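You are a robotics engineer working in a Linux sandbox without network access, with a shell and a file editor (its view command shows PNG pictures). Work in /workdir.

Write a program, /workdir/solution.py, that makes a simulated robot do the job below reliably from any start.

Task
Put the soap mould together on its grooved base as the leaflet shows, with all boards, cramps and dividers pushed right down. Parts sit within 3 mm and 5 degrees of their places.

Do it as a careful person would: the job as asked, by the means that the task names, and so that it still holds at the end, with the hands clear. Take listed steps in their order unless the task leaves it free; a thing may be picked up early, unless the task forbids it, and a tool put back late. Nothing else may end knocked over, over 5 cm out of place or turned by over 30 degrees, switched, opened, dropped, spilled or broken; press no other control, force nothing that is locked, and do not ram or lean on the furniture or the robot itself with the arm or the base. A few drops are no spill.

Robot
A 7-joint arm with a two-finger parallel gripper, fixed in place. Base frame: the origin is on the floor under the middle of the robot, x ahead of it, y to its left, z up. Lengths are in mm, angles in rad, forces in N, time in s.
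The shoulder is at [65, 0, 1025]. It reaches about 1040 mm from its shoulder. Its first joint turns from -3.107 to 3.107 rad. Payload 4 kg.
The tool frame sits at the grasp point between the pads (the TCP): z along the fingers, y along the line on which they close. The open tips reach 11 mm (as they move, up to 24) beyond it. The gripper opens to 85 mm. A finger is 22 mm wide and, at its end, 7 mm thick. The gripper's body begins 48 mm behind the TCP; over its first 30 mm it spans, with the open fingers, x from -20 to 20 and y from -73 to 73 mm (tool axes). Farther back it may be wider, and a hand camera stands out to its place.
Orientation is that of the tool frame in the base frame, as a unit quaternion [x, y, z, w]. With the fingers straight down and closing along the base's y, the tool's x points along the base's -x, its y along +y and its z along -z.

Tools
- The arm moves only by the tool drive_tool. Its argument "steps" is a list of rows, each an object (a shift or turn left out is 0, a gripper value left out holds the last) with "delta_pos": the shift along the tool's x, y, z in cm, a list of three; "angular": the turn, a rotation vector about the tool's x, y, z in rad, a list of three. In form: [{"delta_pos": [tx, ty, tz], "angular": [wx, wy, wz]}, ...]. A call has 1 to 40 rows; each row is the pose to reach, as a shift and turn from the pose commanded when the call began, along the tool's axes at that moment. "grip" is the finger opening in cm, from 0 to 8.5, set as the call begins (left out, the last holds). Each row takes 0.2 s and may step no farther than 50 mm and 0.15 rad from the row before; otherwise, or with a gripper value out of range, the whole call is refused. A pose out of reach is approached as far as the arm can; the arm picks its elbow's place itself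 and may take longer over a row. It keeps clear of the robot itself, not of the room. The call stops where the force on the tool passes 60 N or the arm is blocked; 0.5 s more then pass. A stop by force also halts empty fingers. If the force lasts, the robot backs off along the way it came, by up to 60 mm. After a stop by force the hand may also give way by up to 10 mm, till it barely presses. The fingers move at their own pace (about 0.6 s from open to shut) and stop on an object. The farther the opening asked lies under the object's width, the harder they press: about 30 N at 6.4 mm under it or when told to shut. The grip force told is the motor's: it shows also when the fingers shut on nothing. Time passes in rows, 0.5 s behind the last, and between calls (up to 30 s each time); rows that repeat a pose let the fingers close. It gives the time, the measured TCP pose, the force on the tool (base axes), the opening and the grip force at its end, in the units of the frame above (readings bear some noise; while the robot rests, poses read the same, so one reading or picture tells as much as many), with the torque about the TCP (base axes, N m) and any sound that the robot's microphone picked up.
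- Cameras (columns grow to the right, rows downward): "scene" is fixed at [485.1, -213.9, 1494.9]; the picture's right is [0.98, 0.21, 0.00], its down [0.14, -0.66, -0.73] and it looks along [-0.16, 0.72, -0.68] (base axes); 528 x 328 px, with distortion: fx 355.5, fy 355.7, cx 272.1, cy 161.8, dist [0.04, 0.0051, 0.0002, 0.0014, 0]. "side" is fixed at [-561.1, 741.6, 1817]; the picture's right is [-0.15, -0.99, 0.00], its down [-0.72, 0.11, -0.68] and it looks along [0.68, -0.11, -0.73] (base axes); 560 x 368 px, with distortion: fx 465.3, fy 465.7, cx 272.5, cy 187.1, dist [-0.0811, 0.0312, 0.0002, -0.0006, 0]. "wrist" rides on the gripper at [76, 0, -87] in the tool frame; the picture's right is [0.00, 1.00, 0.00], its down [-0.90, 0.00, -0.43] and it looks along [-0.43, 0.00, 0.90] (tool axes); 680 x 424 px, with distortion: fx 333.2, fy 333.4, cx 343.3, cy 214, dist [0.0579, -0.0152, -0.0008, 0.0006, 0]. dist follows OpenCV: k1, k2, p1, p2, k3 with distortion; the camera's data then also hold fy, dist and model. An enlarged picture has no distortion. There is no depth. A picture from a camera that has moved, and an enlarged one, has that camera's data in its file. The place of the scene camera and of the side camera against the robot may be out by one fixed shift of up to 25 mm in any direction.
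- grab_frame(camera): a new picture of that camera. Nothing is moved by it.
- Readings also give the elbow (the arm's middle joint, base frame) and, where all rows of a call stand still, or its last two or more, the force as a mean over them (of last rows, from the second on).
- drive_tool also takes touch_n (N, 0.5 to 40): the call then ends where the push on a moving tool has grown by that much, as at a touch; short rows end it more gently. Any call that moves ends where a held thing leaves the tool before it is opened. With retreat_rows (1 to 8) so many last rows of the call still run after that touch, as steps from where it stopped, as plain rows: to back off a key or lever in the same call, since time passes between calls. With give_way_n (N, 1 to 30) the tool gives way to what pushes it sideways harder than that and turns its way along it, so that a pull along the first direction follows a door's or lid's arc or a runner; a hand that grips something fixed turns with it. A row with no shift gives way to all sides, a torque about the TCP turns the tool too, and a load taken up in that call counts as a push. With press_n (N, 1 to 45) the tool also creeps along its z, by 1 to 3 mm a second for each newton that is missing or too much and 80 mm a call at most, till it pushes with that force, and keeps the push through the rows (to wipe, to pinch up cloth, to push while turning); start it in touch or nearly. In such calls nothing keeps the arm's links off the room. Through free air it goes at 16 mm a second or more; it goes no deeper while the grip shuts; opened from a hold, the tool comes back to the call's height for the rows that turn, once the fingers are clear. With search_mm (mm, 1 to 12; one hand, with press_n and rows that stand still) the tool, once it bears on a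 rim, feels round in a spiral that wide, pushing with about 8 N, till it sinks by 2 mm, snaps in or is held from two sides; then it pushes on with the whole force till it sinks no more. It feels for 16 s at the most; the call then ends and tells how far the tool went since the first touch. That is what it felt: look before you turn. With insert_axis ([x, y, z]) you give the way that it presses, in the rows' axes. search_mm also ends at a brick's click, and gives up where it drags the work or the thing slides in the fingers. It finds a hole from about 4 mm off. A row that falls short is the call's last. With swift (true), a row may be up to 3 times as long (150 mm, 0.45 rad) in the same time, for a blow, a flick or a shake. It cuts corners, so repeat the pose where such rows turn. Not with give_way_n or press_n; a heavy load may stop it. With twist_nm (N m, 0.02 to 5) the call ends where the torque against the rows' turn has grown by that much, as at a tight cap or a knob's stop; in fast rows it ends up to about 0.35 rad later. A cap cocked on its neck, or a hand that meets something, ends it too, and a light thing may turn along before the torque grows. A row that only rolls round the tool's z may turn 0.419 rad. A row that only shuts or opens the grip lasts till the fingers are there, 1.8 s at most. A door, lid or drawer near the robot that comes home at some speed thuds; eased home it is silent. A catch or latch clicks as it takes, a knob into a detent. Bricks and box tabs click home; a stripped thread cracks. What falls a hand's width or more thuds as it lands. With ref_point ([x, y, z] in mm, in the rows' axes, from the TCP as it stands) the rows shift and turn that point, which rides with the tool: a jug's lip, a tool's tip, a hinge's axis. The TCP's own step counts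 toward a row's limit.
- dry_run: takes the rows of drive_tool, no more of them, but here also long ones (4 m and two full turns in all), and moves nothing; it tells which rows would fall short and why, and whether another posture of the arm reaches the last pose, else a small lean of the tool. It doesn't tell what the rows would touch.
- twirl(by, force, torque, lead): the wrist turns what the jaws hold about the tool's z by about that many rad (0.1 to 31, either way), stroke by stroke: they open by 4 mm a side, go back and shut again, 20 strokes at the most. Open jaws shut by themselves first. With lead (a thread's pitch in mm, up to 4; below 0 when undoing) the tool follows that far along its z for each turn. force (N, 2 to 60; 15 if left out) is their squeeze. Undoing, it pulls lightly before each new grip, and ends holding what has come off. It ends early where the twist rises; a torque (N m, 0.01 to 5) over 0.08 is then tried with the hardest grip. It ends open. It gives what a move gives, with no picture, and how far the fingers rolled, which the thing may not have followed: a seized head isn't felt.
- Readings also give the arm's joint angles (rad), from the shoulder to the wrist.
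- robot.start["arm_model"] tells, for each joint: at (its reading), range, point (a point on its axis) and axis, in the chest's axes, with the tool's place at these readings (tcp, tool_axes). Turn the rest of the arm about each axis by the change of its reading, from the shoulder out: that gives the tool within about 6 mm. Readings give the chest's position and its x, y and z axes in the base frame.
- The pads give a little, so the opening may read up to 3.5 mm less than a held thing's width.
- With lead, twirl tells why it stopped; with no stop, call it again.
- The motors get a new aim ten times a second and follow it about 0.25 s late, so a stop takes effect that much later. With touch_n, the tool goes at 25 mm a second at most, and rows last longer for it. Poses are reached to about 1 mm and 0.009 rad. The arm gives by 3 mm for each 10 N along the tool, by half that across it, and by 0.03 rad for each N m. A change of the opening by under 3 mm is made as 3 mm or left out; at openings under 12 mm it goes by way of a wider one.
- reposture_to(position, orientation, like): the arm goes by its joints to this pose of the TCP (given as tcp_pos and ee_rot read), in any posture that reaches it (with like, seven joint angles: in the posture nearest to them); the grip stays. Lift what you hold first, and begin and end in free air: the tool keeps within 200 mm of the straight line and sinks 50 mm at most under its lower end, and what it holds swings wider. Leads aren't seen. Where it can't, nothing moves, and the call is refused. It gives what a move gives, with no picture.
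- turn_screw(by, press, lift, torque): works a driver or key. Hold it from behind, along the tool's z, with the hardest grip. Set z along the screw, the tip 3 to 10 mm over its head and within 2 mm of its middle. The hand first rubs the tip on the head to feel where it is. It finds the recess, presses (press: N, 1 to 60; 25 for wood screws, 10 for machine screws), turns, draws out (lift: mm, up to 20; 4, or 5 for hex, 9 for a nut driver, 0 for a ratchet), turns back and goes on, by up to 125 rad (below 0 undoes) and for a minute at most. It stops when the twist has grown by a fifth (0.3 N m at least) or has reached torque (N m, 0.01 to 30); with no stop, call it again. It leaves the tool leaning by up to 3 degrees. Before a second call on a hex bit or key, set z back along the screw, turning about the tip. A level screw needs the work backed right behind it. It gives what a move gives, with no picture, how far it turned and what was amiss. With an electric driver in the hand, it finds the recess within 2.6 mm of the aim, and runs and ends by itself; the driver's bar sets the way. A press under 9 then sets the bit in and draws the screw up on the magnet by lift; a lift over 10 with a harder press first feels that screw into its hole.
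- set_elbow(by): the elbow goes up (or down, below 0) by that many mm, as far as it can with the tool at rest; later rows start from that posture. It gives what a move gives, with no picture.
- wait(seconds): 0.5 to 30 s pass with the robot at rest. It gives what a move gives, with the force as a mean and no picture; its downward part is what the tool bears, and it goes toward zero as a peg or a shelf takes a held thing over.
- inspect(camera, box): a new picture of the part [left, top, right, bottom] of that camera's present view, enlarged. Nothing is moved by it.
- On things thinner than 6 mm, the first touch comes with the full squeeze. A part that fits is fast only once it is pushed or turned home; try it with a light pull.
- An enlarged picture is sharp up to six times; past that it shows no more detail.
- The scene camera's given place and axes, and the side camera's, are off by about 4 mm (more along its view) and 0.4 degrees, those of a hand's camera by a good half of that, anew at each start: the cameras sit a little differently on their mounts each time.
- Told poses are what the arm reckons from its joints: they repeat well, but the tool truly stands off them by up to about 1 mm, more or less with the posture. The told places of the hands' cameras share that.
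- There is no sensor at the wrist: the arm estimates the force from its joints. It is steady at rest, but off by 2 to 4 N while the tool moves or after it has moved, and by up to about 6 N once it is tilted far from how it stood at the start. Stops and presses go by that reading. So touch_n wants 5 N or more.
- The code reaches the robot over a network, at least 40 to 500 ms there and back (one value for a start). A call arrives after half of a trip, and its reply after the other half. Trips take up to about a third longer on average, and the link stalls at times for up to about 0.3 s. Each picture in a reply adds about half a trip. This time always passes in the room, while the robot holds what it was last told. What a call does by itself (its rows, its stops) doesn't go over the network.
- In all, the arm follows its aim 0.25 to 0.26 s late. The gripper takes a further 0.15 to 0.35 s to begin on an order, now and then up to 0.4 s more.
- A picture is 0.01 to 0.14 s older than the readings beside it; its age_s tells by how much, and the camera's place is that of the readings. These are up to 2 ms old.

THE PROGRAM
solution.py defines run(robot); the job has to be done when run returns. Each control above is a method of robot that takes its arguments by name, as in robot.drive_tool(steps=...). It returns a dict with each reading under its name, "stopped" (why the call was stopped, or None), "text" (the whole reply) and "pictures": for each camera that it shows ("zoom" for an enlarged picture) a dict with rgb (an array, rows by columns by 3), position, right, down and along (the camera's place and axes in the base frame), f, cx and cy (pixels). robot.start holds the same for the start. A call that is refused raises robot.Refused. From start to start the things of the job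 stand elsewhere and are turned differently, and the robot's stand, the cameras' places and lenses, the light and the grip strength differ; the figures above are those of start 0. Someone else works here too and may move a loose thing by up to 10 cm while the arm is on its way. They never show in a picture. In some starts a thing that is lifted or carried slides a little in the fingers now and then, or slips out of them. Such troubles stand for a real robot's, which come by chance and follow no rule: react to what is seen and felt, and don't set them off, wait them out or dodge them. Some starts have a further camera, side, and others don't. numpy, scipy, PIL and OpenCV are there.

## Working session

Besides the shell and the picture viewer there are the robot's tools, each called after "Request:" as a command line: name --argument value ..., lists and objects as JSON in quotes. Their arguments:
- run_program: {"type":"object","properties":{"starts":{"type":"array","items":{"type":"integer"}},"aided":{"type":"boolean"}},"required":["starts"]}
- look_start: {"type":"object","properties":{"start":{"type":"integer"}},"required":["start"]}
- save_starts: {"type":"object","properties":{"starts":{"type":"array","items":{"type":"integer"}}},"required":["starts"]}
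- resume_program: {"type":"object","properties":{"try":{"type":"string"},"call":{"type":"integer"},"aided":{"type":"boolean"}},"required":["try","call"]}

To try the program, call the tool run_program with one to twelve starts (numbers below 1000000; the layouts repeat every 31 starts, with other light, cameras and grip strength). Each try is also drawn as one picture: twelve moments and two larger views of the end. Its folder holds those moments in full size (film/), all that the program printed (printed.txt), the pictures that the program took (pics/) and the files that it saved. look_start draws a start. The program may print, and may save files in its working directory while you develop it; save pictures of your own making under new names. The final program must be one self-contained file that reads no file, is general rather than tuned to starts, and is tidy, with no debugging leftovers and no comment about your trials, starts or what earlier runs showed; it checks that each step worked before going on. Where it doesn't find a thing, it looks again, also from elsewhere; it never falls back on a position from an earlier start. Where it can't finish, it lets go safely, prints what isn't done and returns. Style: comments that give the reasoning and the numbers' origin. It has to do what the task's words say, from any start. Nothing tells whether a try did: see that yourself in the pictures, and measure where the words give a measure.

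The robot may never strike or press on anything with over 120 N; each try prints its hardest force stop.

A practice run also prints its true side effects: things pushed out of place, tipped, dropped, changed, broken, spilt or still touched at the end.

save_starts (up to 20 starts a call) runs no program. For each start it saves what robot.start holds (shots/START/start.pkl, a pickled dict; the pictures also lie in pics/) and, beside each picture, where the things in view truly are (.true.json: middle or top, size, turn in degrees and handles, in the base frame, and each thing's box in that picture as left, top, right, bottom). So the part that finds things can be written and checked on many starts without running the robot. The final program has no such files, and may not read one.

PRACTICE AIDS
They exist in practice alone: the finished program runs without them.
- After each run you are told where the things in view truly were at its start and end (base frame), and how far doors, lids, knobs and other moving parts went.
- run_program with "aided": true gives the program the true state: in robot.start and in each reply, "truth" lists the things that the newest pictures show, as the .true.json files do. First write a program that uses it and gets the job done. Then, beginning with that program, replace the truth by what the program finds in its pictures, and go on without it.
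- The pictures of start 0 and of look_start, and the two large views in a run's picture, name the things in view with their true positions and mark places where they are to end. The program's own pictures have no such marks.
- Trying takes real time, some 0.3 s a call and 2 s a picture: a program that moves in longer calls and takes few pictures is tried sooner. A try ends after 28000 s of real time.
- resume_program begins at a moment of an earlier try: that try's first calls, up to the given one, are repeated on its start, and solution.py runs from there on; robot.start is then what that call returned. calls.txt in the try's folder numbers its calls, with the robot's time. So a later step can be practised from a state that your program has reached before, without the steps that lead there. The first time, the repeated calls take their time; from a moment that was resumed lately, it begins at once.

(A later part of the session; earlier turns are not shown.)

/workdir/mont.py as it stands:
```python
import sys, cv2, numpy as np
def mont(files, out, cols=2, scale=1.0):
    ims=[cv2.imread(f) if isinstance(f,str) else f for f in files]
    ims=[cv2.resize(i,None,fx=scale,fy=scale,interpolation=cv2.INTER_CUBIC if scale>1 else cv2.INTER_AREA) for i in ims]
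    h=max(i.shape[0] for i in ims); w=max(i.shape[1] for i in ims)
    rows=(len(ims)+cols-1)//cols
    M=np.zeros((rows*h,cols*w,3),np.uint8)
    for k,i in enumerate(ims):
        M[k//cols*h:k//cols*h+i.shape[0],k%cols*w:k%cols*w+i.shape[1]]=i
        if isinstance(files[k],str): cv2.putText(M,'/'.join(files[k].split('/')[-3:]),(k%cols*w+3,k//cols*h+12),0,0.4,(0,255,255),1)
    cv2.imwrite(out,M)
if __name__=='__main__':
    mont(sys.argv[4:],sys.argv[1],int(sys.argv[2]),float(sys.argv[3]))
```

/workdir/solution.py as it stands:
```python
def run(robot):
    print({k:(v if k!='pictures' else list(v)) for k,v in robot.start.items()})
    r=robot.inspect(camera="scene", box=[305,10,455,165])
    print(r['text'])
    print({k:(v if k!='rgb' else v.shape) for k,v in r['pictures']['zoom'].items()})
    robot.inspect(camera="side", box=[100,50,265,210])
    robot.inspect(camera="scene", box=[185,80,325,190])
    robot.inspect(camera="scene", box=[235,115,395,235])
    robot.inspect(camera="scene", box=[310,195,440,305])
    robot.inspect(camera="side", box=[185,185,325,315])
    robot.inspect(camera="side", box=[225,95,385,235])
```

```bash
cd /workdir; mkdir -p dev; cat > dev/explib.py <<'E'
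import numpy as np, pickle
from scipy.spatial.transform import Rotation as Rot, Slerp
def down(yaw, pitch=0.0, roll=0.0):
    # yaw: heading of tool x (camera side)
    x=np.array([np.cos(yaw),np.sin(yaw),0]); z=np.array([0,0,-1.]); y=np.cross(z,x)
    return np.c_[x,y,z]@Rot.from_euler('XY',[roll,pitch]).as_matrix()
class Arm:
    def __init__(s,robot):
        s.r=robot; s.last=robot.start
        s.p=np.array(robot.start['tcp_pos']); s.R=Rot.from_quat(robot.start['ee_rot']).as_matrix()
        s.log=[]
    def go(s,p,R=None,step=40,turn=0.13,hold=1,verbose=True,**kw):
        p=np.array(p,float); R=s.R if R is None else R
        w=Rot.from_matrix(s.R.T@R).as_rotvec(); d=s.R.T@(p-s.p)
        n=int(max(1,np.ceil(np.linalg.norm(d)/step),np.ceil(np.linalg.norm(w)/turn)))
        rows=[{'delta_pos':list(d*k/n/10),'angular':list(w*k/n)} for k in list(range(1,n+1))+[n]*hold]
        r=s.r.drive_tool(steps=rows,**kw); s.last=r
        s.p,s.R=p,R
        if verbose: s.show('go %s'%kw)
        return r
    def show(s,tag):
        r=s.last
        e=np.array(r['tcp_pos'])-s.p; a=Rot.from_matrix(Rot.from_quat(r['ee_rot']).as_matrix()@s.R.T).as_rotvec()
        print(tag,'t',r['time_s'],'cmd',s.p.round(1),'err',e.round(1),(a*1000).round(1),'F',r['ft_force'],'M',r['moment'],'w',r['grip_width'],r['gripper_force'],'q',r['joint angles'],r['stopped'],list(r['pictures']))
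    def sync(s):
        s.p=np.array(s.last['tcp_pos']); s.R=Rot.from_quat(s.last['ee_rot']).as_matrix()
    def pic(s,tag,box=None,cam='wrist'):
        r=s.r.grab_frame(camera=cam) if box is None else s.r.inspect(camera=cam,box=[int(v) for v in box])
        P=r['pictures'][cam if box is None else 'zoom']
        s.log.append(dict(tag=tag,pic=P,tcp=s.last['tcp_pos'],rot=s.last['ee_rot'],q=s.last['joint angles'],w=s.last['grip_width'],truth=r.get('truth')))
        return r
    def zoom_at(s,tag,X,k):
        P=[l for l in s.log if 'dist' in l['pic']][-1]['pic']
        d=np.array(X)-P['position']; u=P['cx']+P['f']*(d@P['right'])/(d@P['along']); v=P['cy']+P['f']*(d@P['down'])/(d@P['along'])
        w,h=680/k/2,424/k/2
        u=np.clip(u,w,680-w); v=np.clip(v,h,424-h)
        return s.pic(tag,[u-w,v-h,u+w,v+h])
    def save(s): pickle.dump(s.log,open('log.pkl','wb'))
def things(robot,name): return [t for t in robot.start['truth'] if t['name']==name]
E
cat dev/explib.py > solution.py; cat >> solution.py <<'E'
def run(robot):
    a=Arm(robot)
    b=things(robot,'grooved mould base')[0]; c=np.array(b['centre']); z0=b['foot_top_z'][0]
    az=np.arctan2(c[1],c[0]-60)
    print(a.go(a.p+[0,0,20])['text'])
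    for da in (-0.5,0,0.6):
        t=az+da
        a.go([60+500*np.cos(t),500*np.sin(t),z0+330],down(t+np.pi))
        r=a.pic('over')
    print(r['text'], r.keys())
    a.go([60+520*np.cos(az),520*np.sin(az),z0+270],down(az+np.pi,-0.55))
    a.pic('leaf')
    for bx in ([130,20,350,200],[330,20,550,200],[130,160,350,340],[330,160,550,340]): a.pic('leafz',bx)
    # base
    y=np.radians(b['yaw']); u=np.array([np.cos(y),np.sin(y),0]); v=np.array([-u[1],u[0],0])
    a.go(np.r_[c[:2],z0+200],down(az+np.pi))
    for sg in (1,-1):
        X=c+u*sg*163-v*61; X[2]=z0+22
        R=down(np.arctan2(-v[1],-v[0]),0.445)
        a.go(X+[0,0,230]-R@[76,0,-87],R)
        a.pic('base'); a.zoom_at('basez',X,5)
    for n in ('long mould side','short mould end','dark wooden cramp','long white divider','short white divider'):
        t=things(robot,n)[-1 if 'short w' in n else 0]; c=np.array(t['centre']); y=np.radians(t['yaw']+(90 if t['size'][1]>t['size'][0] else 0)); L=max(t['size'][:2])
        u=np.array([np.cos(y),np.sin(y),0]); 
        if u@(c-[60,0,0])>0: u=-u
        X=c+u*{'long mould side':135,'dark wooden cramp':70}.get(n,0); X[2]=t['foot_top_z'][1]
        R=down(np.arctan2(u[1],u[0]),0.445)
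        a.go(X+[0,0,200]-R@[76,0,-87],R)
        a.pic(n); a.zoom_at(n+'z',X,4)
    a.save()
E
```

```text
(no output)
```

Request:
run_program --starts '[26]' --aided true

```text
start 26: the program ran to its end; ended at 46 s after 35 calls; force stops 0; side effects: none; picture: runs/005_start26/film.png
truly, at the start (base frame, mm): grooved mould base middle [556.0, 137.0, 755.0], turned -82.0 degrees; long mould side middle [544.0, 360.0, 775.0], turned 5.0 degrees; short mould end middle [392.0, 430.0, 771.0], turned -86.0 degrees; dark wooden cramp middle [404.0, -5.0, 766.0], turned 16.0 degrees; long mould side middle [525.0, 411.0, 775.0], turned 6.0 degrees; short mould end middle [415.0, 525.0, 771.0], turned 160.0 degrees; dark wooden cramp middle [380.0, 185.0, 766.0], turned 5.0 degrees; long white divider middle [527.0, -161.0, 787.0], turned -16.0 degrees; short white divider middle [515.0, -205.0, 787.0], turned -106.0 degrees; short white divider middle [503.0, -248.0, 787.0], turned -106.0 degrees; short white divider middle [491.0, -291.0, 787.0], turned -106.0 degrees; divider holder middle [509.0, -226.0, 759.0], turned -106.0 degrees
truly, at the end (base frame, mm): grooved mould base middle [556.0, 137.0, 755.0], turned -82.0 degrees; long mould side middle [544.0, 360.0, 775.0], turned 5.0 degrees; short mould end middle [392.0, 430.0, 771.0], turned -86.0 degrees; dark wooden cramp middle [404.0, -5.0, 766.0], turned 16.0 degrees; long mould side middle [525.0, 411.0, 775.0], turned 6.0 degrees; short mould end middle [415.0, 525.0, 771.0], turned 160.0 degrees; dark wooden cramp middle [380.0, 185.0, 766.0], turned 5.0 degrees; long white divider middle [527.0, -161.0, 787.0], turned -16.0 degrees; short white divider middle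 [515.0, -205.0, 787.0], turned -106.0 degrees; short white divider middle [503.0, -248.0, 787.0], turned -106.0 degrees; short white divider middle [491.0, -291.0, 787.0], turned -106.0 degrees; divider holder middle [509.0, -226.0, 759.0], turned -106.0 degrees; unwrapped green soap cube middle [964.0, -363.0, 766.0], turned -69.0 degrees; unwrapped green soap cube middle [973.0, -190.0, 766.0], turned -78.0 degrees; unwrapped green soap cube middle [994.0, -278.0, 766.0], turned -91.0 degrees
n about the tool's z of: [0.349, -5.934]
chest position: [-0.1, -0.0, 1024.7]
chest axes: [[1.0, 0.0, 0.0], [0.0, 1.0, 0.0], [0.0, 0.0, 1.0]]
go {} t 2.9 cmd [ 546.8 -114.2 1074. ] err [-0.2  0.4 -0.1] [ 1.8 -2.2 -0.1] F [-0.6, -3.0, 2.8] M [0.47, -0.26, -0.02] w 85.1 0.1 q [0.019, 0.468, 0.438, 1.189, -0.195, 1.524, -2.986] None []
go {} t 6.1 cmd [ 542.   133.1 1074. ] err [-0.6  0.7  0.1] [ 4.2 -1.4  5.3] F [-0.7, -2.1, 1.8] M [0.32, -0.03, -0.01] w 85.1 0.0 q [0.429, 0.459, 0.281, 1.182, -0.127, 1.517, -3.037] None []
go {} t 9.6 cmd [ 382.6  382.  1074. ] err [-0.2 -0.2  0.8] [-1.8 -0.8  1.5] F [-0.3, -0.8, 1.5] M [0.11, -0.12, 0.04] w 85.1 0.1 q [0.991, 0.457, 0.211, 1.178, -0.091, 1.517, -3.065] None []
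taken dict_keys(['stopped', 'text', 'taken', 'truth', 'pictures'])
go {} t 13.8 cmd [ 561.2  138.4 1014. ] err [ 0.5  1.1 -0.5] [0.6 0.4 1.6] F [-1.8, -2.3, 1.8] M [0.13, -0.12, 0.08] w 85.1 0.0 q [0.644, 0.215, 0.457, 1.904, -0.25, 0.504, -2.911] None []
go {} t 20.1 cmd [556. 137. 944.] err [0.7 0.1 1.1] [ 0.3 -2.  -0.7] F [-0.1, -1.8, 0.4] M [0.23, -0.01, 0.0] w 85.1 0.1 q [0.536, 0.588, 0.452, 1.424, -0.265, 1.187, -2.925] None []
go {} t 22.2 cmd [549.1 -28.6 884.8] err [0.1 0.5 0.2] [ 3.5  3.9 -5.1] F [0.7, -1.3, -0.6] M [0.16, -0.01, -0.14] w 85.1 0.1 q [0.192, 0.935, 0.489, 1.066, -0.248, 1.646, -2.768] None []
go {} t 26.7 cmd [503.8 294.3 884.8] err [0.6 0.7 0.8] [-1.6 -0.4 -1.8] F [0.1, -3.0, -0.1] M [0.42, -0.04, -0.24] w 85.1 0.0 q [0.855, 1.175, 1.162, 0.881, -0.976, 1.977, -3.065] None []
go {} t 29.5 cmd [440.5 350.9 894.8] err [ 13.2 -14.3  -2.2] [ 3.4 -8.8 16.7] F [0.7, -1.5, 0.9] M [0.27, -0.05, -0.04] w 85.1 0.0 q [1.04, 1.215, 1.401, 1.031, -1.15, 2.049, -3.06] None []
go {} t 32.0 cmd [423.1 432.2 887.8] err [ 28.9 -91.9   3.6] [ 5.3 -8.8 33.7] F [2.6, -3.6, -0.4] M [0.55, 0.29, -0.13] w 85.1 0.1 q [1.044, 1.216, 1.396, 1.028, -1.152, 2.047, -3.068] None []
go {} t 36.6 cmd [393.3  32.3 876.8] err [ 42.1 -93.1  -0.4] [15.4 -9.9 30.9] F [0.0, -2.9, 0.6] M [0.54, -0.02, -0.04] w 85.1 0.0 q [0.332, 1.08, 1.48, 1.796, -1.054, 1.84, -2.998] None []
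go {} t 42.2 cmd [ 556.9 -169.6  910.8] err [ 33.5 -70.9  -3.4] [  0.4 -28.7 -47. ] F [0.8, -0.1, -0.4] M [0.13, 0.04, 0.1] w 85.1 0.1 q [-0.389, 1.204, 0.178, 0.316, -0.122, 2.04, -3.009] None []
go {} t 44.8 cmd [ 520.9 -299.6  910.8] err [53.5 17.4 -5.1] [  2.1 -30.5 -47.8] F [0.3, -0.2, -2.5] M [0.11, 0.12, -0.04] w 85.1 0.0 q [-0.471, 1.237, 0.059, 0.248, 0.005, 2.07, -2.962] None []
```

```bash
cd /workdir; head -20 runs/005_start26/printed.txt; ls runs/005_start26 runs/005_start26/pics | head -80; python3 mont.py tmp/a.png 2 1.3 $(ls runs/005_start26/pics/*.png | sed -n '4,11p')
```

```text
go {} t 1.1 cmd [ 438.8 -136.8 1089.7] err [0.1 0.3 0.2] [-0. -2.  0.] F [1.0, -2.6, -0.5] M [0.41, 0.06, -0.08] w 85.1 0.0 q [-0.024, 0.218, 0.417, 1.484, -0.087, 1.457, -2.698] None []
time_s: 1.1
tcp_pos: [438.9, -136.5, 1089.9]
ee_rot: [0.0, 1.0, -0.001, 0.001]
ft_force: [1.0, -2.6, -0.5]
moment: [0.41, 0.06, -0.08]
grip_width: 85.1
gripper_force: 0.0
joint angles: [-0.024, 0.218, 0.417, 1.484, -0.087, 1.457, -2.698]
elbow: [154.0, -7.9, 1434.9]
joints allow a turn about the tool's z of: [0.349, -5.934]
chest position: [-0.1, -0.0, 1024.7]
chest axes: [[1.0, 0.0, 0.0], [0.0, 1.0, 0.0], [0.0, 0.0, 1.0]]
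go {} t 2.9 cmd [ 546.8 -114.2 1074. ] err [-0.2  0.4 -0.1] [ 1.8 -2.2 -0.1] F [-0.6, -3.0, 2.8] M [0.47, -0.26, -0.02] w 85.1 0.1 q [0.019, 0.468, 0.438, 1.189, -0.195, 1.524, -2.986] None []
go {} t 6.1 cmd [ 542.   133.1 1074. ] err [-0.6  0.7  0.1] [ 4.2 -1.4  5.3] F [-0.7, -2.1, 1.8] M [0.32, -0.03, -0.01] w 85.1 0.0 q [0.429, 0.459, 0.281, 1.182, -0.127, 1.517, -3.037] None []
go {} t 9.6 cmd [ 382.6  382.  1074. ] err [-0.2 -0.2  0.8] [-1.8 -0.8  1.5] F [-0.3, -0.8, 1.5] M [0.11, -0.12, 0.04] w 85.1 0.1 q [0.991, 0.457, 0.211, 1.178, -0.091, 1.517, -3.065] None []
taken dict_keys(['stopped', 'text', 'taken', 'truth', 'pictures'])
go {} t 13.8 cmd [ 561.2  138.4 1014. ] err [ 0.5  1.1 -0.5] [0.6 0.4 1.6] F [-1.8, -2.3, 1.8] M [0.13, -0.12, 0.08] w 85.1 0.0 q [0.644, 0.215, 0.457, 1.904, -0.25, 0.504, -2.911] None []
go {} t 20.1 cmd [556. 137. 944.] err [0.7 0.1 1.1] [ 0.3 -2.  -0.7] F [-0.1, -1.8, 0.4] M [0.23, -0.01, 0.0] w 85.1 0.1 q [0.536, 0.588, 0.452, 1.424, -0.265, 1.187, -2.925] None []
go {} t 22.2 cmd [549.1 -28.6 884.8] err [0.1 0.5 0.2] [ 3.5  3.9 -5.1] F [0.7, -1.3, -0.6] M [0.16, -0.01, -0.14] w 85.1 0.1 q [0.192, 0.935, 0.489, 1.066, -0.248, 1.646, -2.768] None []
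runs/005_start26:
calls.txt
film
film.png
log.pkl
pics
printed.txt
solution.py

runs/005_start26/pics:
000_scene.json
000_scene.png
000_side.json
000_side.png
000_wrist.json
000_wrist.png
003_wrist.json
003_wrist.png
006_wrist.json
006_wrist.png
008_wrist.json
008_wrist.png
011_wrist.json
011_wrist.png
012_zoom.json
012_zoom.png
013_zoom.json
013_zoom.png
014_zoom.json
014_zoom.png
015_zoom.json
015_zoom.png
019_wrist.json
019_wrist.png
020_zoom.json
020_zoom.png
023_wrist.json
023_wrist.png
024_zoom.json
024_zoom.png
026_wrist.json
026_wrist.png
027_zoom.json
027_zoom.png
030_wrist.json
030_wrist.png
031_zoom.json
031_zoom.png
033_wrist.json
033_wrist.png
035_zoom.json
035_zoom.png
038_wrist.json
038_wrist.png
039_zoom.json
039_zoom.png
041_wrist.json
041_wrist.png
042_zoom.json
042_zoom.png
```

View /workdir/tmp/a.png

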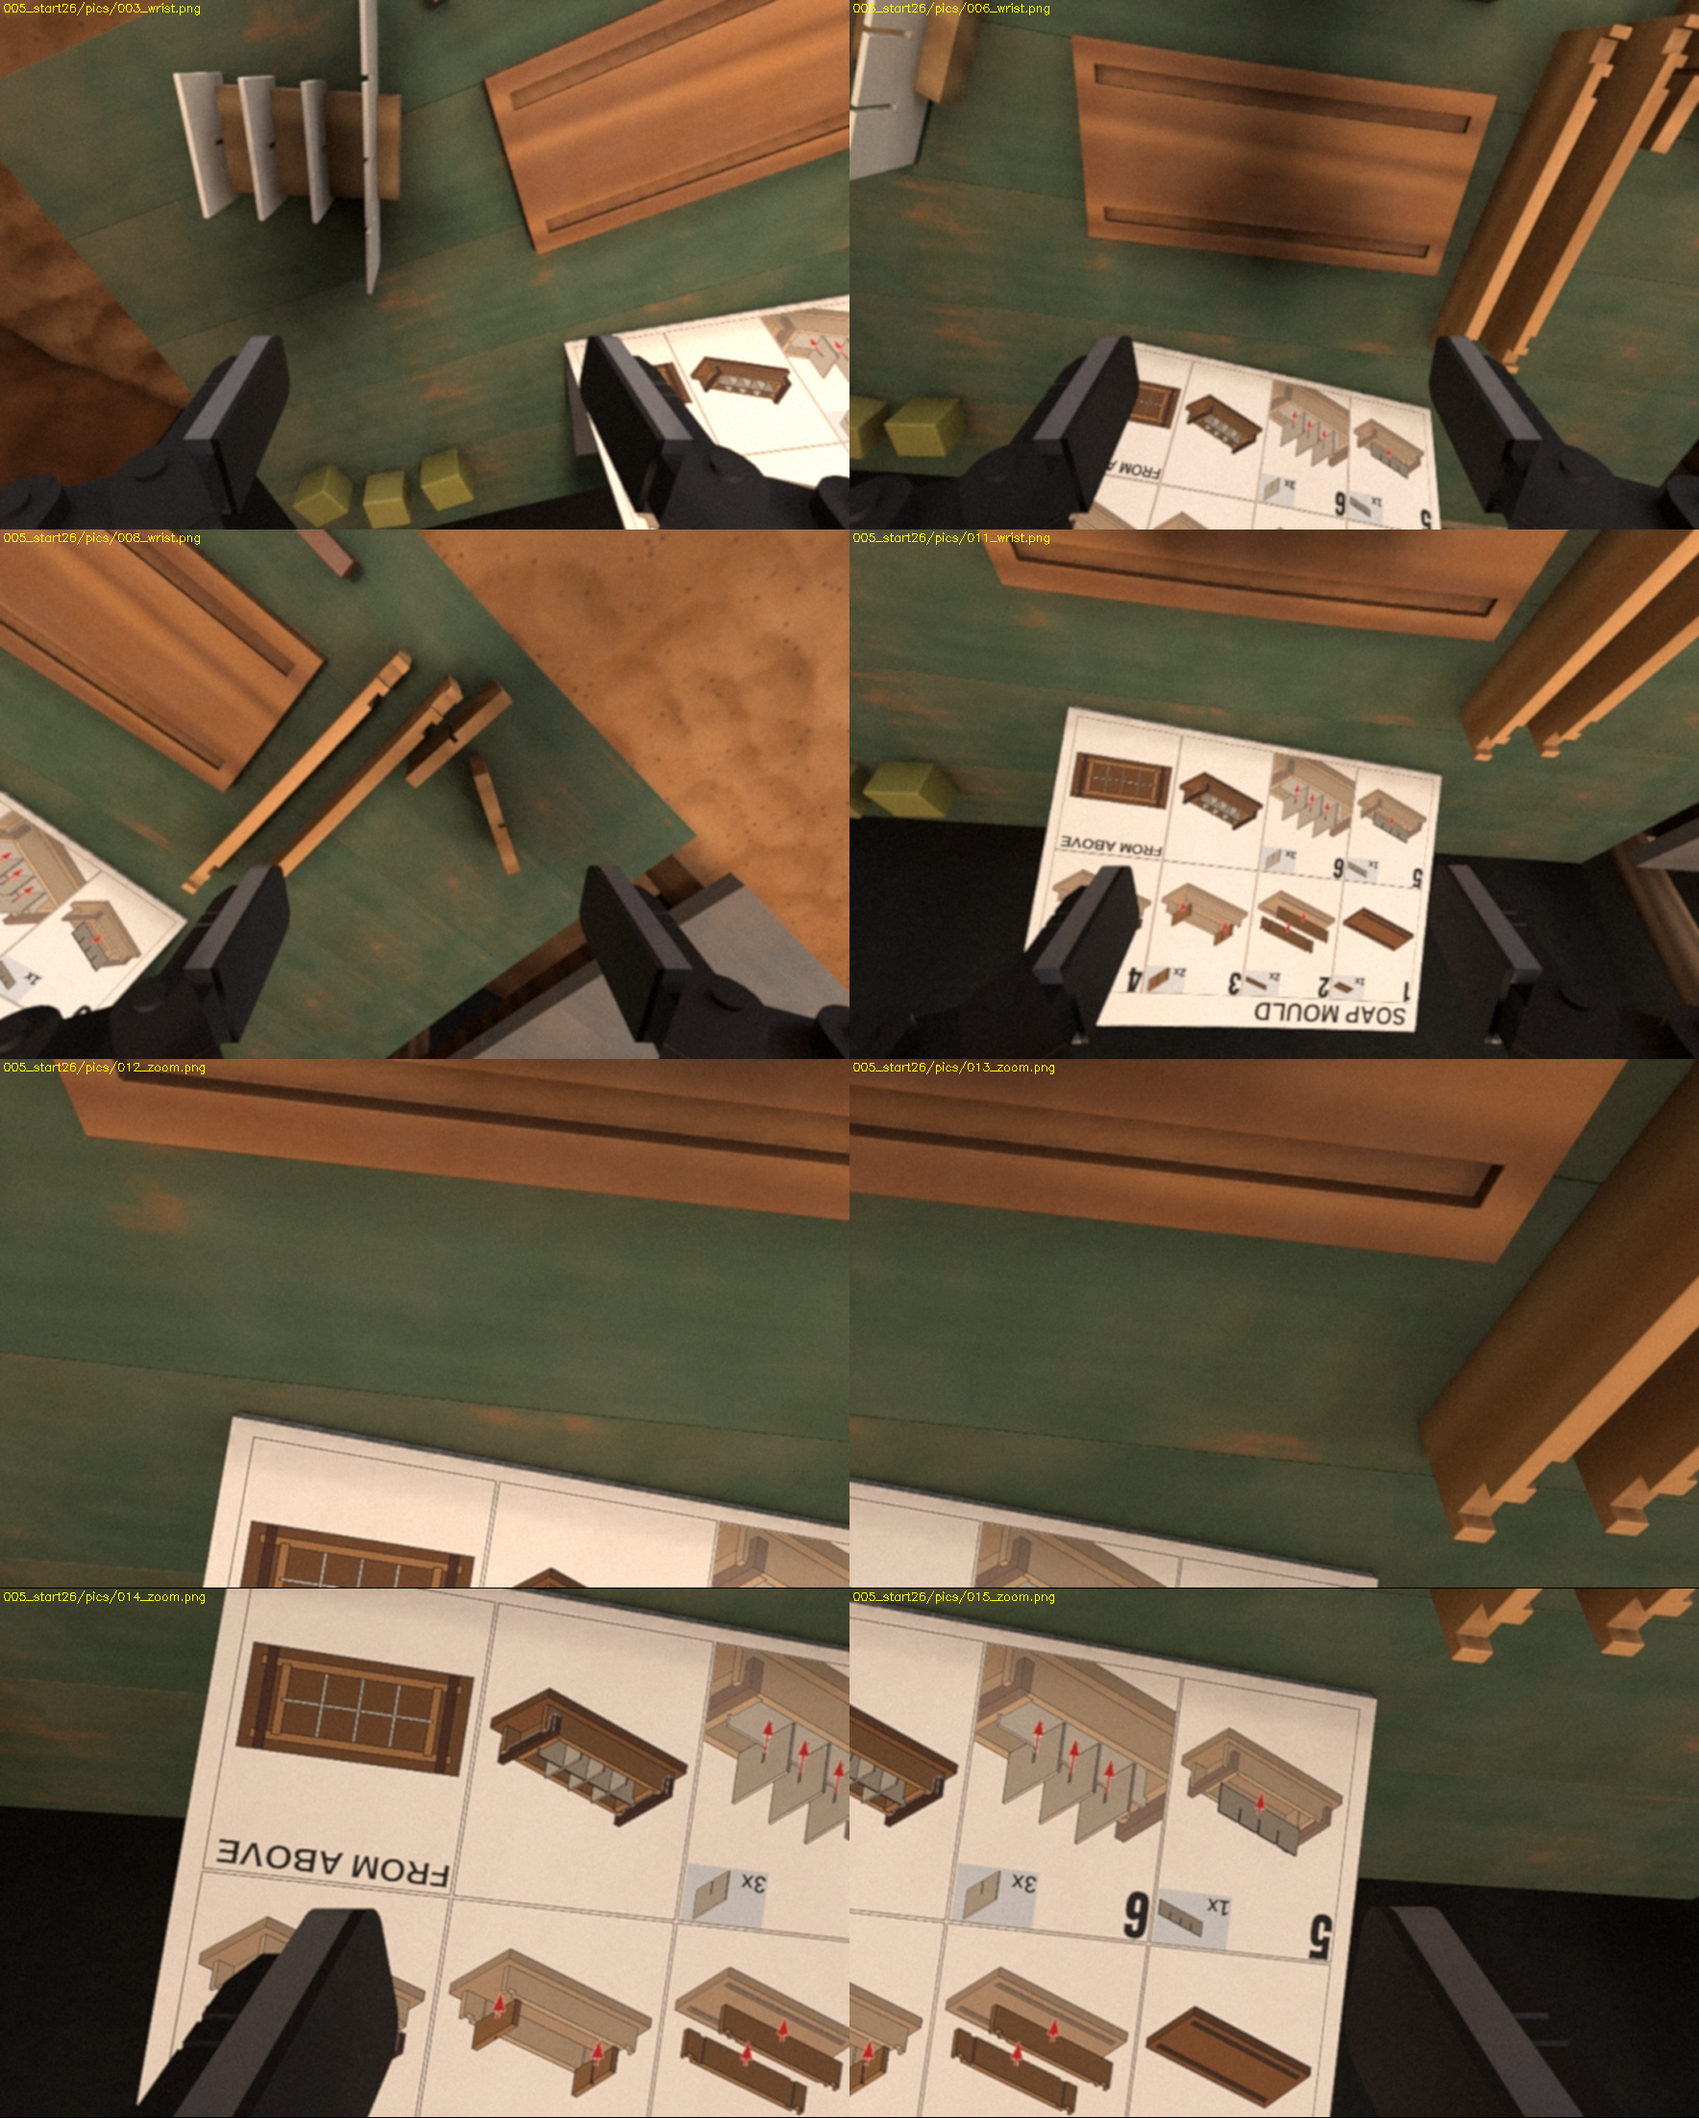

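```bash
cd /workdir; cat dev/explib.py > solution.py; cat >> solution.py <<'E'
def run(robot):
    a=Arm(robot)
    b=things(robot,'grooved mould base')[0]; c=np.array(b['centre']); z0=b['foot_top_z'][0]
    az=np.arctan2(c[1],c[0]-60)
    P=np.array([60+430*np.cos(az),430*np.sin(az),z0+300])
    a.go(P,down(az+np.pi/2))
    a.go(P,down(az,0.3))
    a.pic('over')
    def view(tag,X,yaw,pitch,roll,d,k):
        R=down(yaw,pitch,roll)
        al=R@[-0.43,0,0.903]
        p=X-al*d-R@[76,0,-87]
        a.go(p,R,hold=2)
        if np.linalg.norm(a.p-a.last['tcp_pos'])>3: print(a.last['text']); a.sync()
        a.pic(tag); a.zoom_at(tag+'z',X,k)
    y=np.radians(b['yaw']); u=np.array([np.cos(y),np.sin(y),0]); v=np.array([-u[1],u[0],0])
    yv=np.arctan2(v[1],v[0])
    for sg in (1,-1):
        X=c+u*sg*163-v*61; X[2]=z0+22
        view('base',X,yv,0.2,0,250,5)
        a.zoom_at('basez',X+v*122,5)
    for n in ('long mould side','short mould end','dark wooden cramp','long white divider','short white divider'):
        t=things(robot,n)[-1 if 'short w' in n else 0]; c=np.array(t['centre']); y=np.radians(t['yaw']+(90 if t['size'][1]>t['size'][0] else 0)); L=max(t['size'][:2])
        u=np.array([np.cos(y),np.sin(y),0]); 
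        if u@(c-[60,0,0])<0: u=-u
        X=c-u*{'long mould side':135,'dark wooden cramp':70}.get(n,0); X[2]=t['foot_top_z'][1]
        yu=np.arctan2(u[1],u[0])
        view(n,X,yu,0.445,0,220,4)
        for roll in (0.6,-0.6):
            view(n,X-[0,0,20],yu,0.3,roll,290,4)
            if 'long white' in n:
                a.zoom_at(n+'z',X-[0,0,20]+u*70,4);a.zoom_at(n+'z',X-[0,0,20]-u*70,4)
        a.go(a.p+[0,0,60],down(yu,0.3))
    a.save()
E
```

```text
(no output)
```

Request:
run_program --starts '[23]' --aided true

```text
start 23: the program ran to its end; ended at 96 s after 65 calls; force stops 0; side effects: none; picture: runs/006_start23/film.png
truly, at the start (base frame, mm): grooved mould base middle [419.0, 379.0, 752.0], turned -53.0 degrees; long mould side middle [281.0, 546.0, 772.0], turned 39.0 degrees; short mould end middle [98.0, 593.0, 768.0], turned -49.0 degrees; dark wooden cramp middle [416.0, 142.0, 763.0], turned 42.0 degrees; long mould side middle [257.0, 626.0, 772.0], turned 38.0 degrees; short mould end middle [166.0, 738.0, 768.0], turned 10.0 degrees; dark wooden cramp middle [299.0, 214.0, 763.0], turned 43.0 degrees; long white divider middle [630.0, 171.0, 784.0], turned 36.0 degrees; short white divider middle [657.0, 134.0, 784.0], turned -54.0 degrees; short white divider middle [683.0, 98.0, 784.0], turned -54.0 degrees; short white divider middle [710.0, 62.0, 784.0], turned -54.0 degrees
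truly, at the end (base frame, mm): grooved mould base middle [419.0, 379.0, 752.0], turned -53.0 degrees; long mould side middle [281.0, 546.0, 772.0], turned 39.0 degrees; short mould end middle [98.0, 593.0, 768.0], turned -49.0 degrees; dark wooden cramp middle [416.0, 142.0, 763.0], turned 42.0 degrees; long mould side middle [257.0, 626.0, 772.0], turned 38.0 degrees; short mould end middle [166.0, 738.0, 768.0], turned 10.0 degrees; dark wooden cramp middle [299.0, 214.0, 763.0], turned 43.0 degrees; long white divider middle [630.0, 171.0, 784.0], turned 36.0 degrees; short white divider middle [657.0, 134.0, 784.0], turned -54.0 degrees; short white divider middle [683.0, 98.0, 784.0], turned -54.0 degrees; short white divider middle [710.0, 62.0, 784.0], turned -54.0 degrees; divider holder middle [670.0, 116.0, 756.0], turned -54.0 degrees; unwrapped green soap cube middle [938.0, 343.0, 763.0], turned -44.0 degrees
], [0.0, 1.0, 0.0], [0.0, 0.0, 1.0]]
go {} t 59.2 cmd [441.9 266.4 914.8] err [ 1.  -0.2 -0.8] [-2.3  5.8 -2.6] F [-1.3, 1.5, 1.2] M [0.01, -0.36, 0.13] w 85.2 0.1 q [0.581, 0.997, -0.504, 0.995, 0.574, 1.897, -1.768] None []
go {} t 62.7 cmd [441.9 266.4 974.8] err [ 1.   0.4 -0.9] [-2.4  4.  -5.1] F [2.6, 3.0, -1.5] M [-0.55, 0.36, -0.01] w 85.2 0.1 q [0.433, 0.517, -0.574, 1.55, 0.59, 1.283, -2.007] None []
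go {} t 66.5 cmd [604.7 152.6 927.8] err [ 1.3 -0.3 -1.4] [-2.6  1.1 -1.4] F [1.8, 1.3, -1.9] M [0.0, 0.28, 0.15] w 85.2 0.0 q [-0.471, 0.742, -1.061, 1.717, 0.838, 0.691, -0.264] None []
go {} t 70.2 cmd [686.1  85.1 948.8] err [ 0.6 -0.3 -1.6] [-2.6  1.7 -3.7] F [1.1, 1.0, -0.1] M [0.12, 0.28, 0.15] w 85.2 0.0 q [-0.466, 1.222, -1.244, 0.768, 0.443, 1.522, 0.283] None []
go {} t 76.1 cmd [565.6 250.9 948.8] err [ 1.  -0.5 -1.4] [-0.8  3.7 -3.5] F [-0.2, 1.6, -1.3] M [-0.23, -0.08, 0.05] w 85.2 0.0 q [0.337, 0.675, -0.712, 1.644, 1.218, 1.19, -0.829] None []
go {} t 80.8 cmd [ 565.6  250.9 1008.8] err [ 1.6 -0.4 -1.8] [-3.6  3.1  0.9] F [1.2, 1.5, -3.1] M [-0.04, 0.08, 0.09] w 85.2 0.2 q [-0.169, 0.668, -1.073, 1.435, 0.682, 1.101, -0.321] None []
go {} t 83.5 cmd [684.7  43.6 927.8] err [-0.1 -0.9 -1.9] [-3.2  3.  -1.2] F [1.4, -0.2, -2.6] M [0.29, 0.17, 0.15] w 85.2 0.0 q [-0.618, 0.908, -1.1, 1.443, 0.775, 0.853, 0.098] None []
go {} t 87.5 cmd [766.1 -23.9 948.8] err [-16.1  13.3  -6.7] [-87.3 -89.7 -10.3] F [2.3, 1.2, -0.1] M [0.03, 0.33, 0.15] w 85.2 0.1 q [-0.286, 1.323, -1.145, 0.106, 0.539, 1.84, 0.599] None []
time_s: 87.5
tcp_pos: [750.0, -10.6, 942.1]
ee_rot: [0.923, 0.261, 0.077, -0.27]
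ft_force: [2.3, 1.2, -0.1]
moment: [0.03, 0.33, 0.15]
grip_width: 85.2
gripper_force: 0.1
joint angles: [-0.286, 1.323, -1.145, 0.106, 0.539, 1.84, 0.599]
elbow: [447.0, -124.0, 1132.9]
out of reach, approached as far as the arm can: row 5 (row 5: joint 4 at its end (1 is at the shoulder); short by 22.0 mm and 0.122 rad)
joints allow a turn about the tool's z of: [3.665, -2.443]
chest position: [0.0, 0.1, 1024.9]
chest axes: [[1.0, 0.0001, 0.0], [-0.0001, 1.0, 0.0], [0.0, 0.0, 1.0]]
go {} t 92.5 cmd [645.6 141.9 948.8] err [ 0.4 -0.6  1.7] [ 5.9  2.1 -1.2] F [0.5, 1.1, -1.8] M [-0.24, -0.1, 0.01] w 85.2 0.0 q [0.051, 0.66, -0.7, 1.651, 1.269, 1.007, -0.625] None []
go {} t 95.9 cmd [ 645.6  141.9 1008.8] err [ 0.9 -0.5  0.7] [ 3.7 -4.6 -3.3] F [2.3, -0.3, -1.7] M [0.12, 0.17, 0.0] w 85.2 0.0 q [-0.347, 0.752, -1.049, 1.274, 0.642, 1.155, -0.016] None []
```

```bash
cd /workdir; grep '^go' runs/006_start23/printed.txt | cut -c1-110 | head -20; python3 - <<'E'
import pickle,cv2
from mont import mont
L=pickle.load(open('runs/006_start23/log.pkl','rb'))
ims=[]
for i,l in enumerate(L):
    if l['tag'].endswith('z'):
        im=l['pic']['rgb'][:,:,::-1].copy(); cv2.putText(im,f"{i} {l['tag']}",(5,25),0,0.8,(0,255,255),2); ims.append(im)
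mont(ims[:12],'tmp/a.png',3,0.9); mont(ims[12:],'tmp/b.png',3,0.9)
E
```

```text
go {} t 2.1 cmd [ 355.7  312.2 1041. ] err [-0.5 -0.3  0.1] [-3.3 -3.   0.3] F [1.2, 1.5, 1.0] M [-0.25, 0.2, 
go {} t 5.9 cmd [ 355.7  312.2 1041. ] err [-0.7  0.4  0.5] [ 1.5 -3.2 -1.3] F [2.1, 2.3, -1.8] M [-0.01, 0.24
go {} t 9.1 cmd [471.  214.1 905.2] err [-0.  -0.3  0.3] [-3.7  0.3 -0. ] F [1.1, 1.2, -2.4] M [-0.02, 0.14, 0
go {} t 14.2 cmd [274.8 474.5 905.2] err [-0.6  0.4 -0. ] [-3.7  0.3 -0. ] F [1.5, 2.4, -0.8] M [-0.23, 0.27, 
go {} t 19.6 cmd [151.8 441.4 911.8] err [-0.3  0.1  0.2] [0.5 0.  1.2] F [2.7, 0.9, -1.2] M [-0.03, 0.38, 0.0
go {} t 25.5 cmd [236.6 378.2 932.8] err [0.  0.  0.3] [-0.1 -0.2  0.7] F [2.6, 2.2, -1.7] M [0.02, 0.48, 0.39
go {} t 30.1 cmd [107.6 537.4 932.8] err [-0.2 -0.7 -0.4] [ 1.9  0.5 -1.6] F [1.5, 0.8, -0.9] M [0.0, -0.03, -
go {} t 33.6 cmd [107.6 537.4 992.8] err [-0.2 -0.6  0.2] [-2.2  1.  -0.2] F [2.7, 1.2, -0.6] M [-0.11, 0.3, 0
go {} t 35.5 cmd [ 74.4 572.5 904.8] err [-1.   0.2 -0.1] [ 0.6 -2.3 -1.7] F [2.4, -0.1, -2.2] M [0.26, 0.32, 
go {} t 39.1 cmd [161.3 512.3 925.8] err [-0.  -0.2  0.1] [ 1.  -1.9  2.6] F [3.1, 1.8, 0.4] M [0.02, 0.33, 0.
go {} t 44.0 cmd [ 26.9 666.9 925.8] err [ 13.4 -16.   -0.3] [91.5 79.5 -1.7] F [2.3, 0.7, -0.1] M [-0.12, 0.3
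go {} t 47.6 cmd [ 40.3 650.9 985.5] err [0.  0.  0.4] [-2.8 -1.5  3.6] F [1.4, 2.1, -0.2] M [-0.26, 0.27, -0.
go {} t 51.7 cmd [348.2 217.3 893.8] err [ 0.5 -0.3  1.1] [ 0.5 -0.6  4.2] F [-0.2, 2.2, -1.3] M [-0.19, -0.19
go {} t 54.7 cmd [289.6 129.3 914.8] err [19.  28.9 -5.5] [-162.7  108.2  -10.6] F [2.6, 1.8, -2.2] M [-0.04, 
go {} t 59.2 cmd [441.9 266.4 914.8] err [ 1.  -0.2 -0.8] [-2.3  5.8 -2.6] F [-1.3, 1.5, 1.2] M [0.01, -0.36, 
go {} t 62.7 cmd [441.9 266.4 974.8] err [ 1.   0.4 -0.9] [-2.4  4.  -5.1] F [2.6, 3.0, -1.5] M [-0.55, 0.36, 
go {} t 66.5 cmd [604.7 152.6 927.8] err [ 1.3 -0.3 -1.4] [-2.6  1.1 -1.4] F [1.8, 1.3, -1.9] M [0.0, 0.28, 0.
go {} t 70.2 cmd [686.1  85.1 948.8] err [ 0.6 -0.3 -1.6] [-2.6  1.7 -3.7] F [1.1, 1.0, -0.1] M [0.12, 0.28, 0
go {} t 76.1 cmd [565.6 250.9 948.8] err [ 1.  -0.5 -1.4] [-0.8  3.7 -3.5] F [-0.2, 1.6, -1.3] M [-0.23, -0.08
go {} t 80.8 cmd [ 565.6  250.9 1008.8] err [ 1.6 -0.4 -1.8] [-3.6  3.1  0.9] F [1.2, 1.5, -3.1] M [-0.04, 0.0
```

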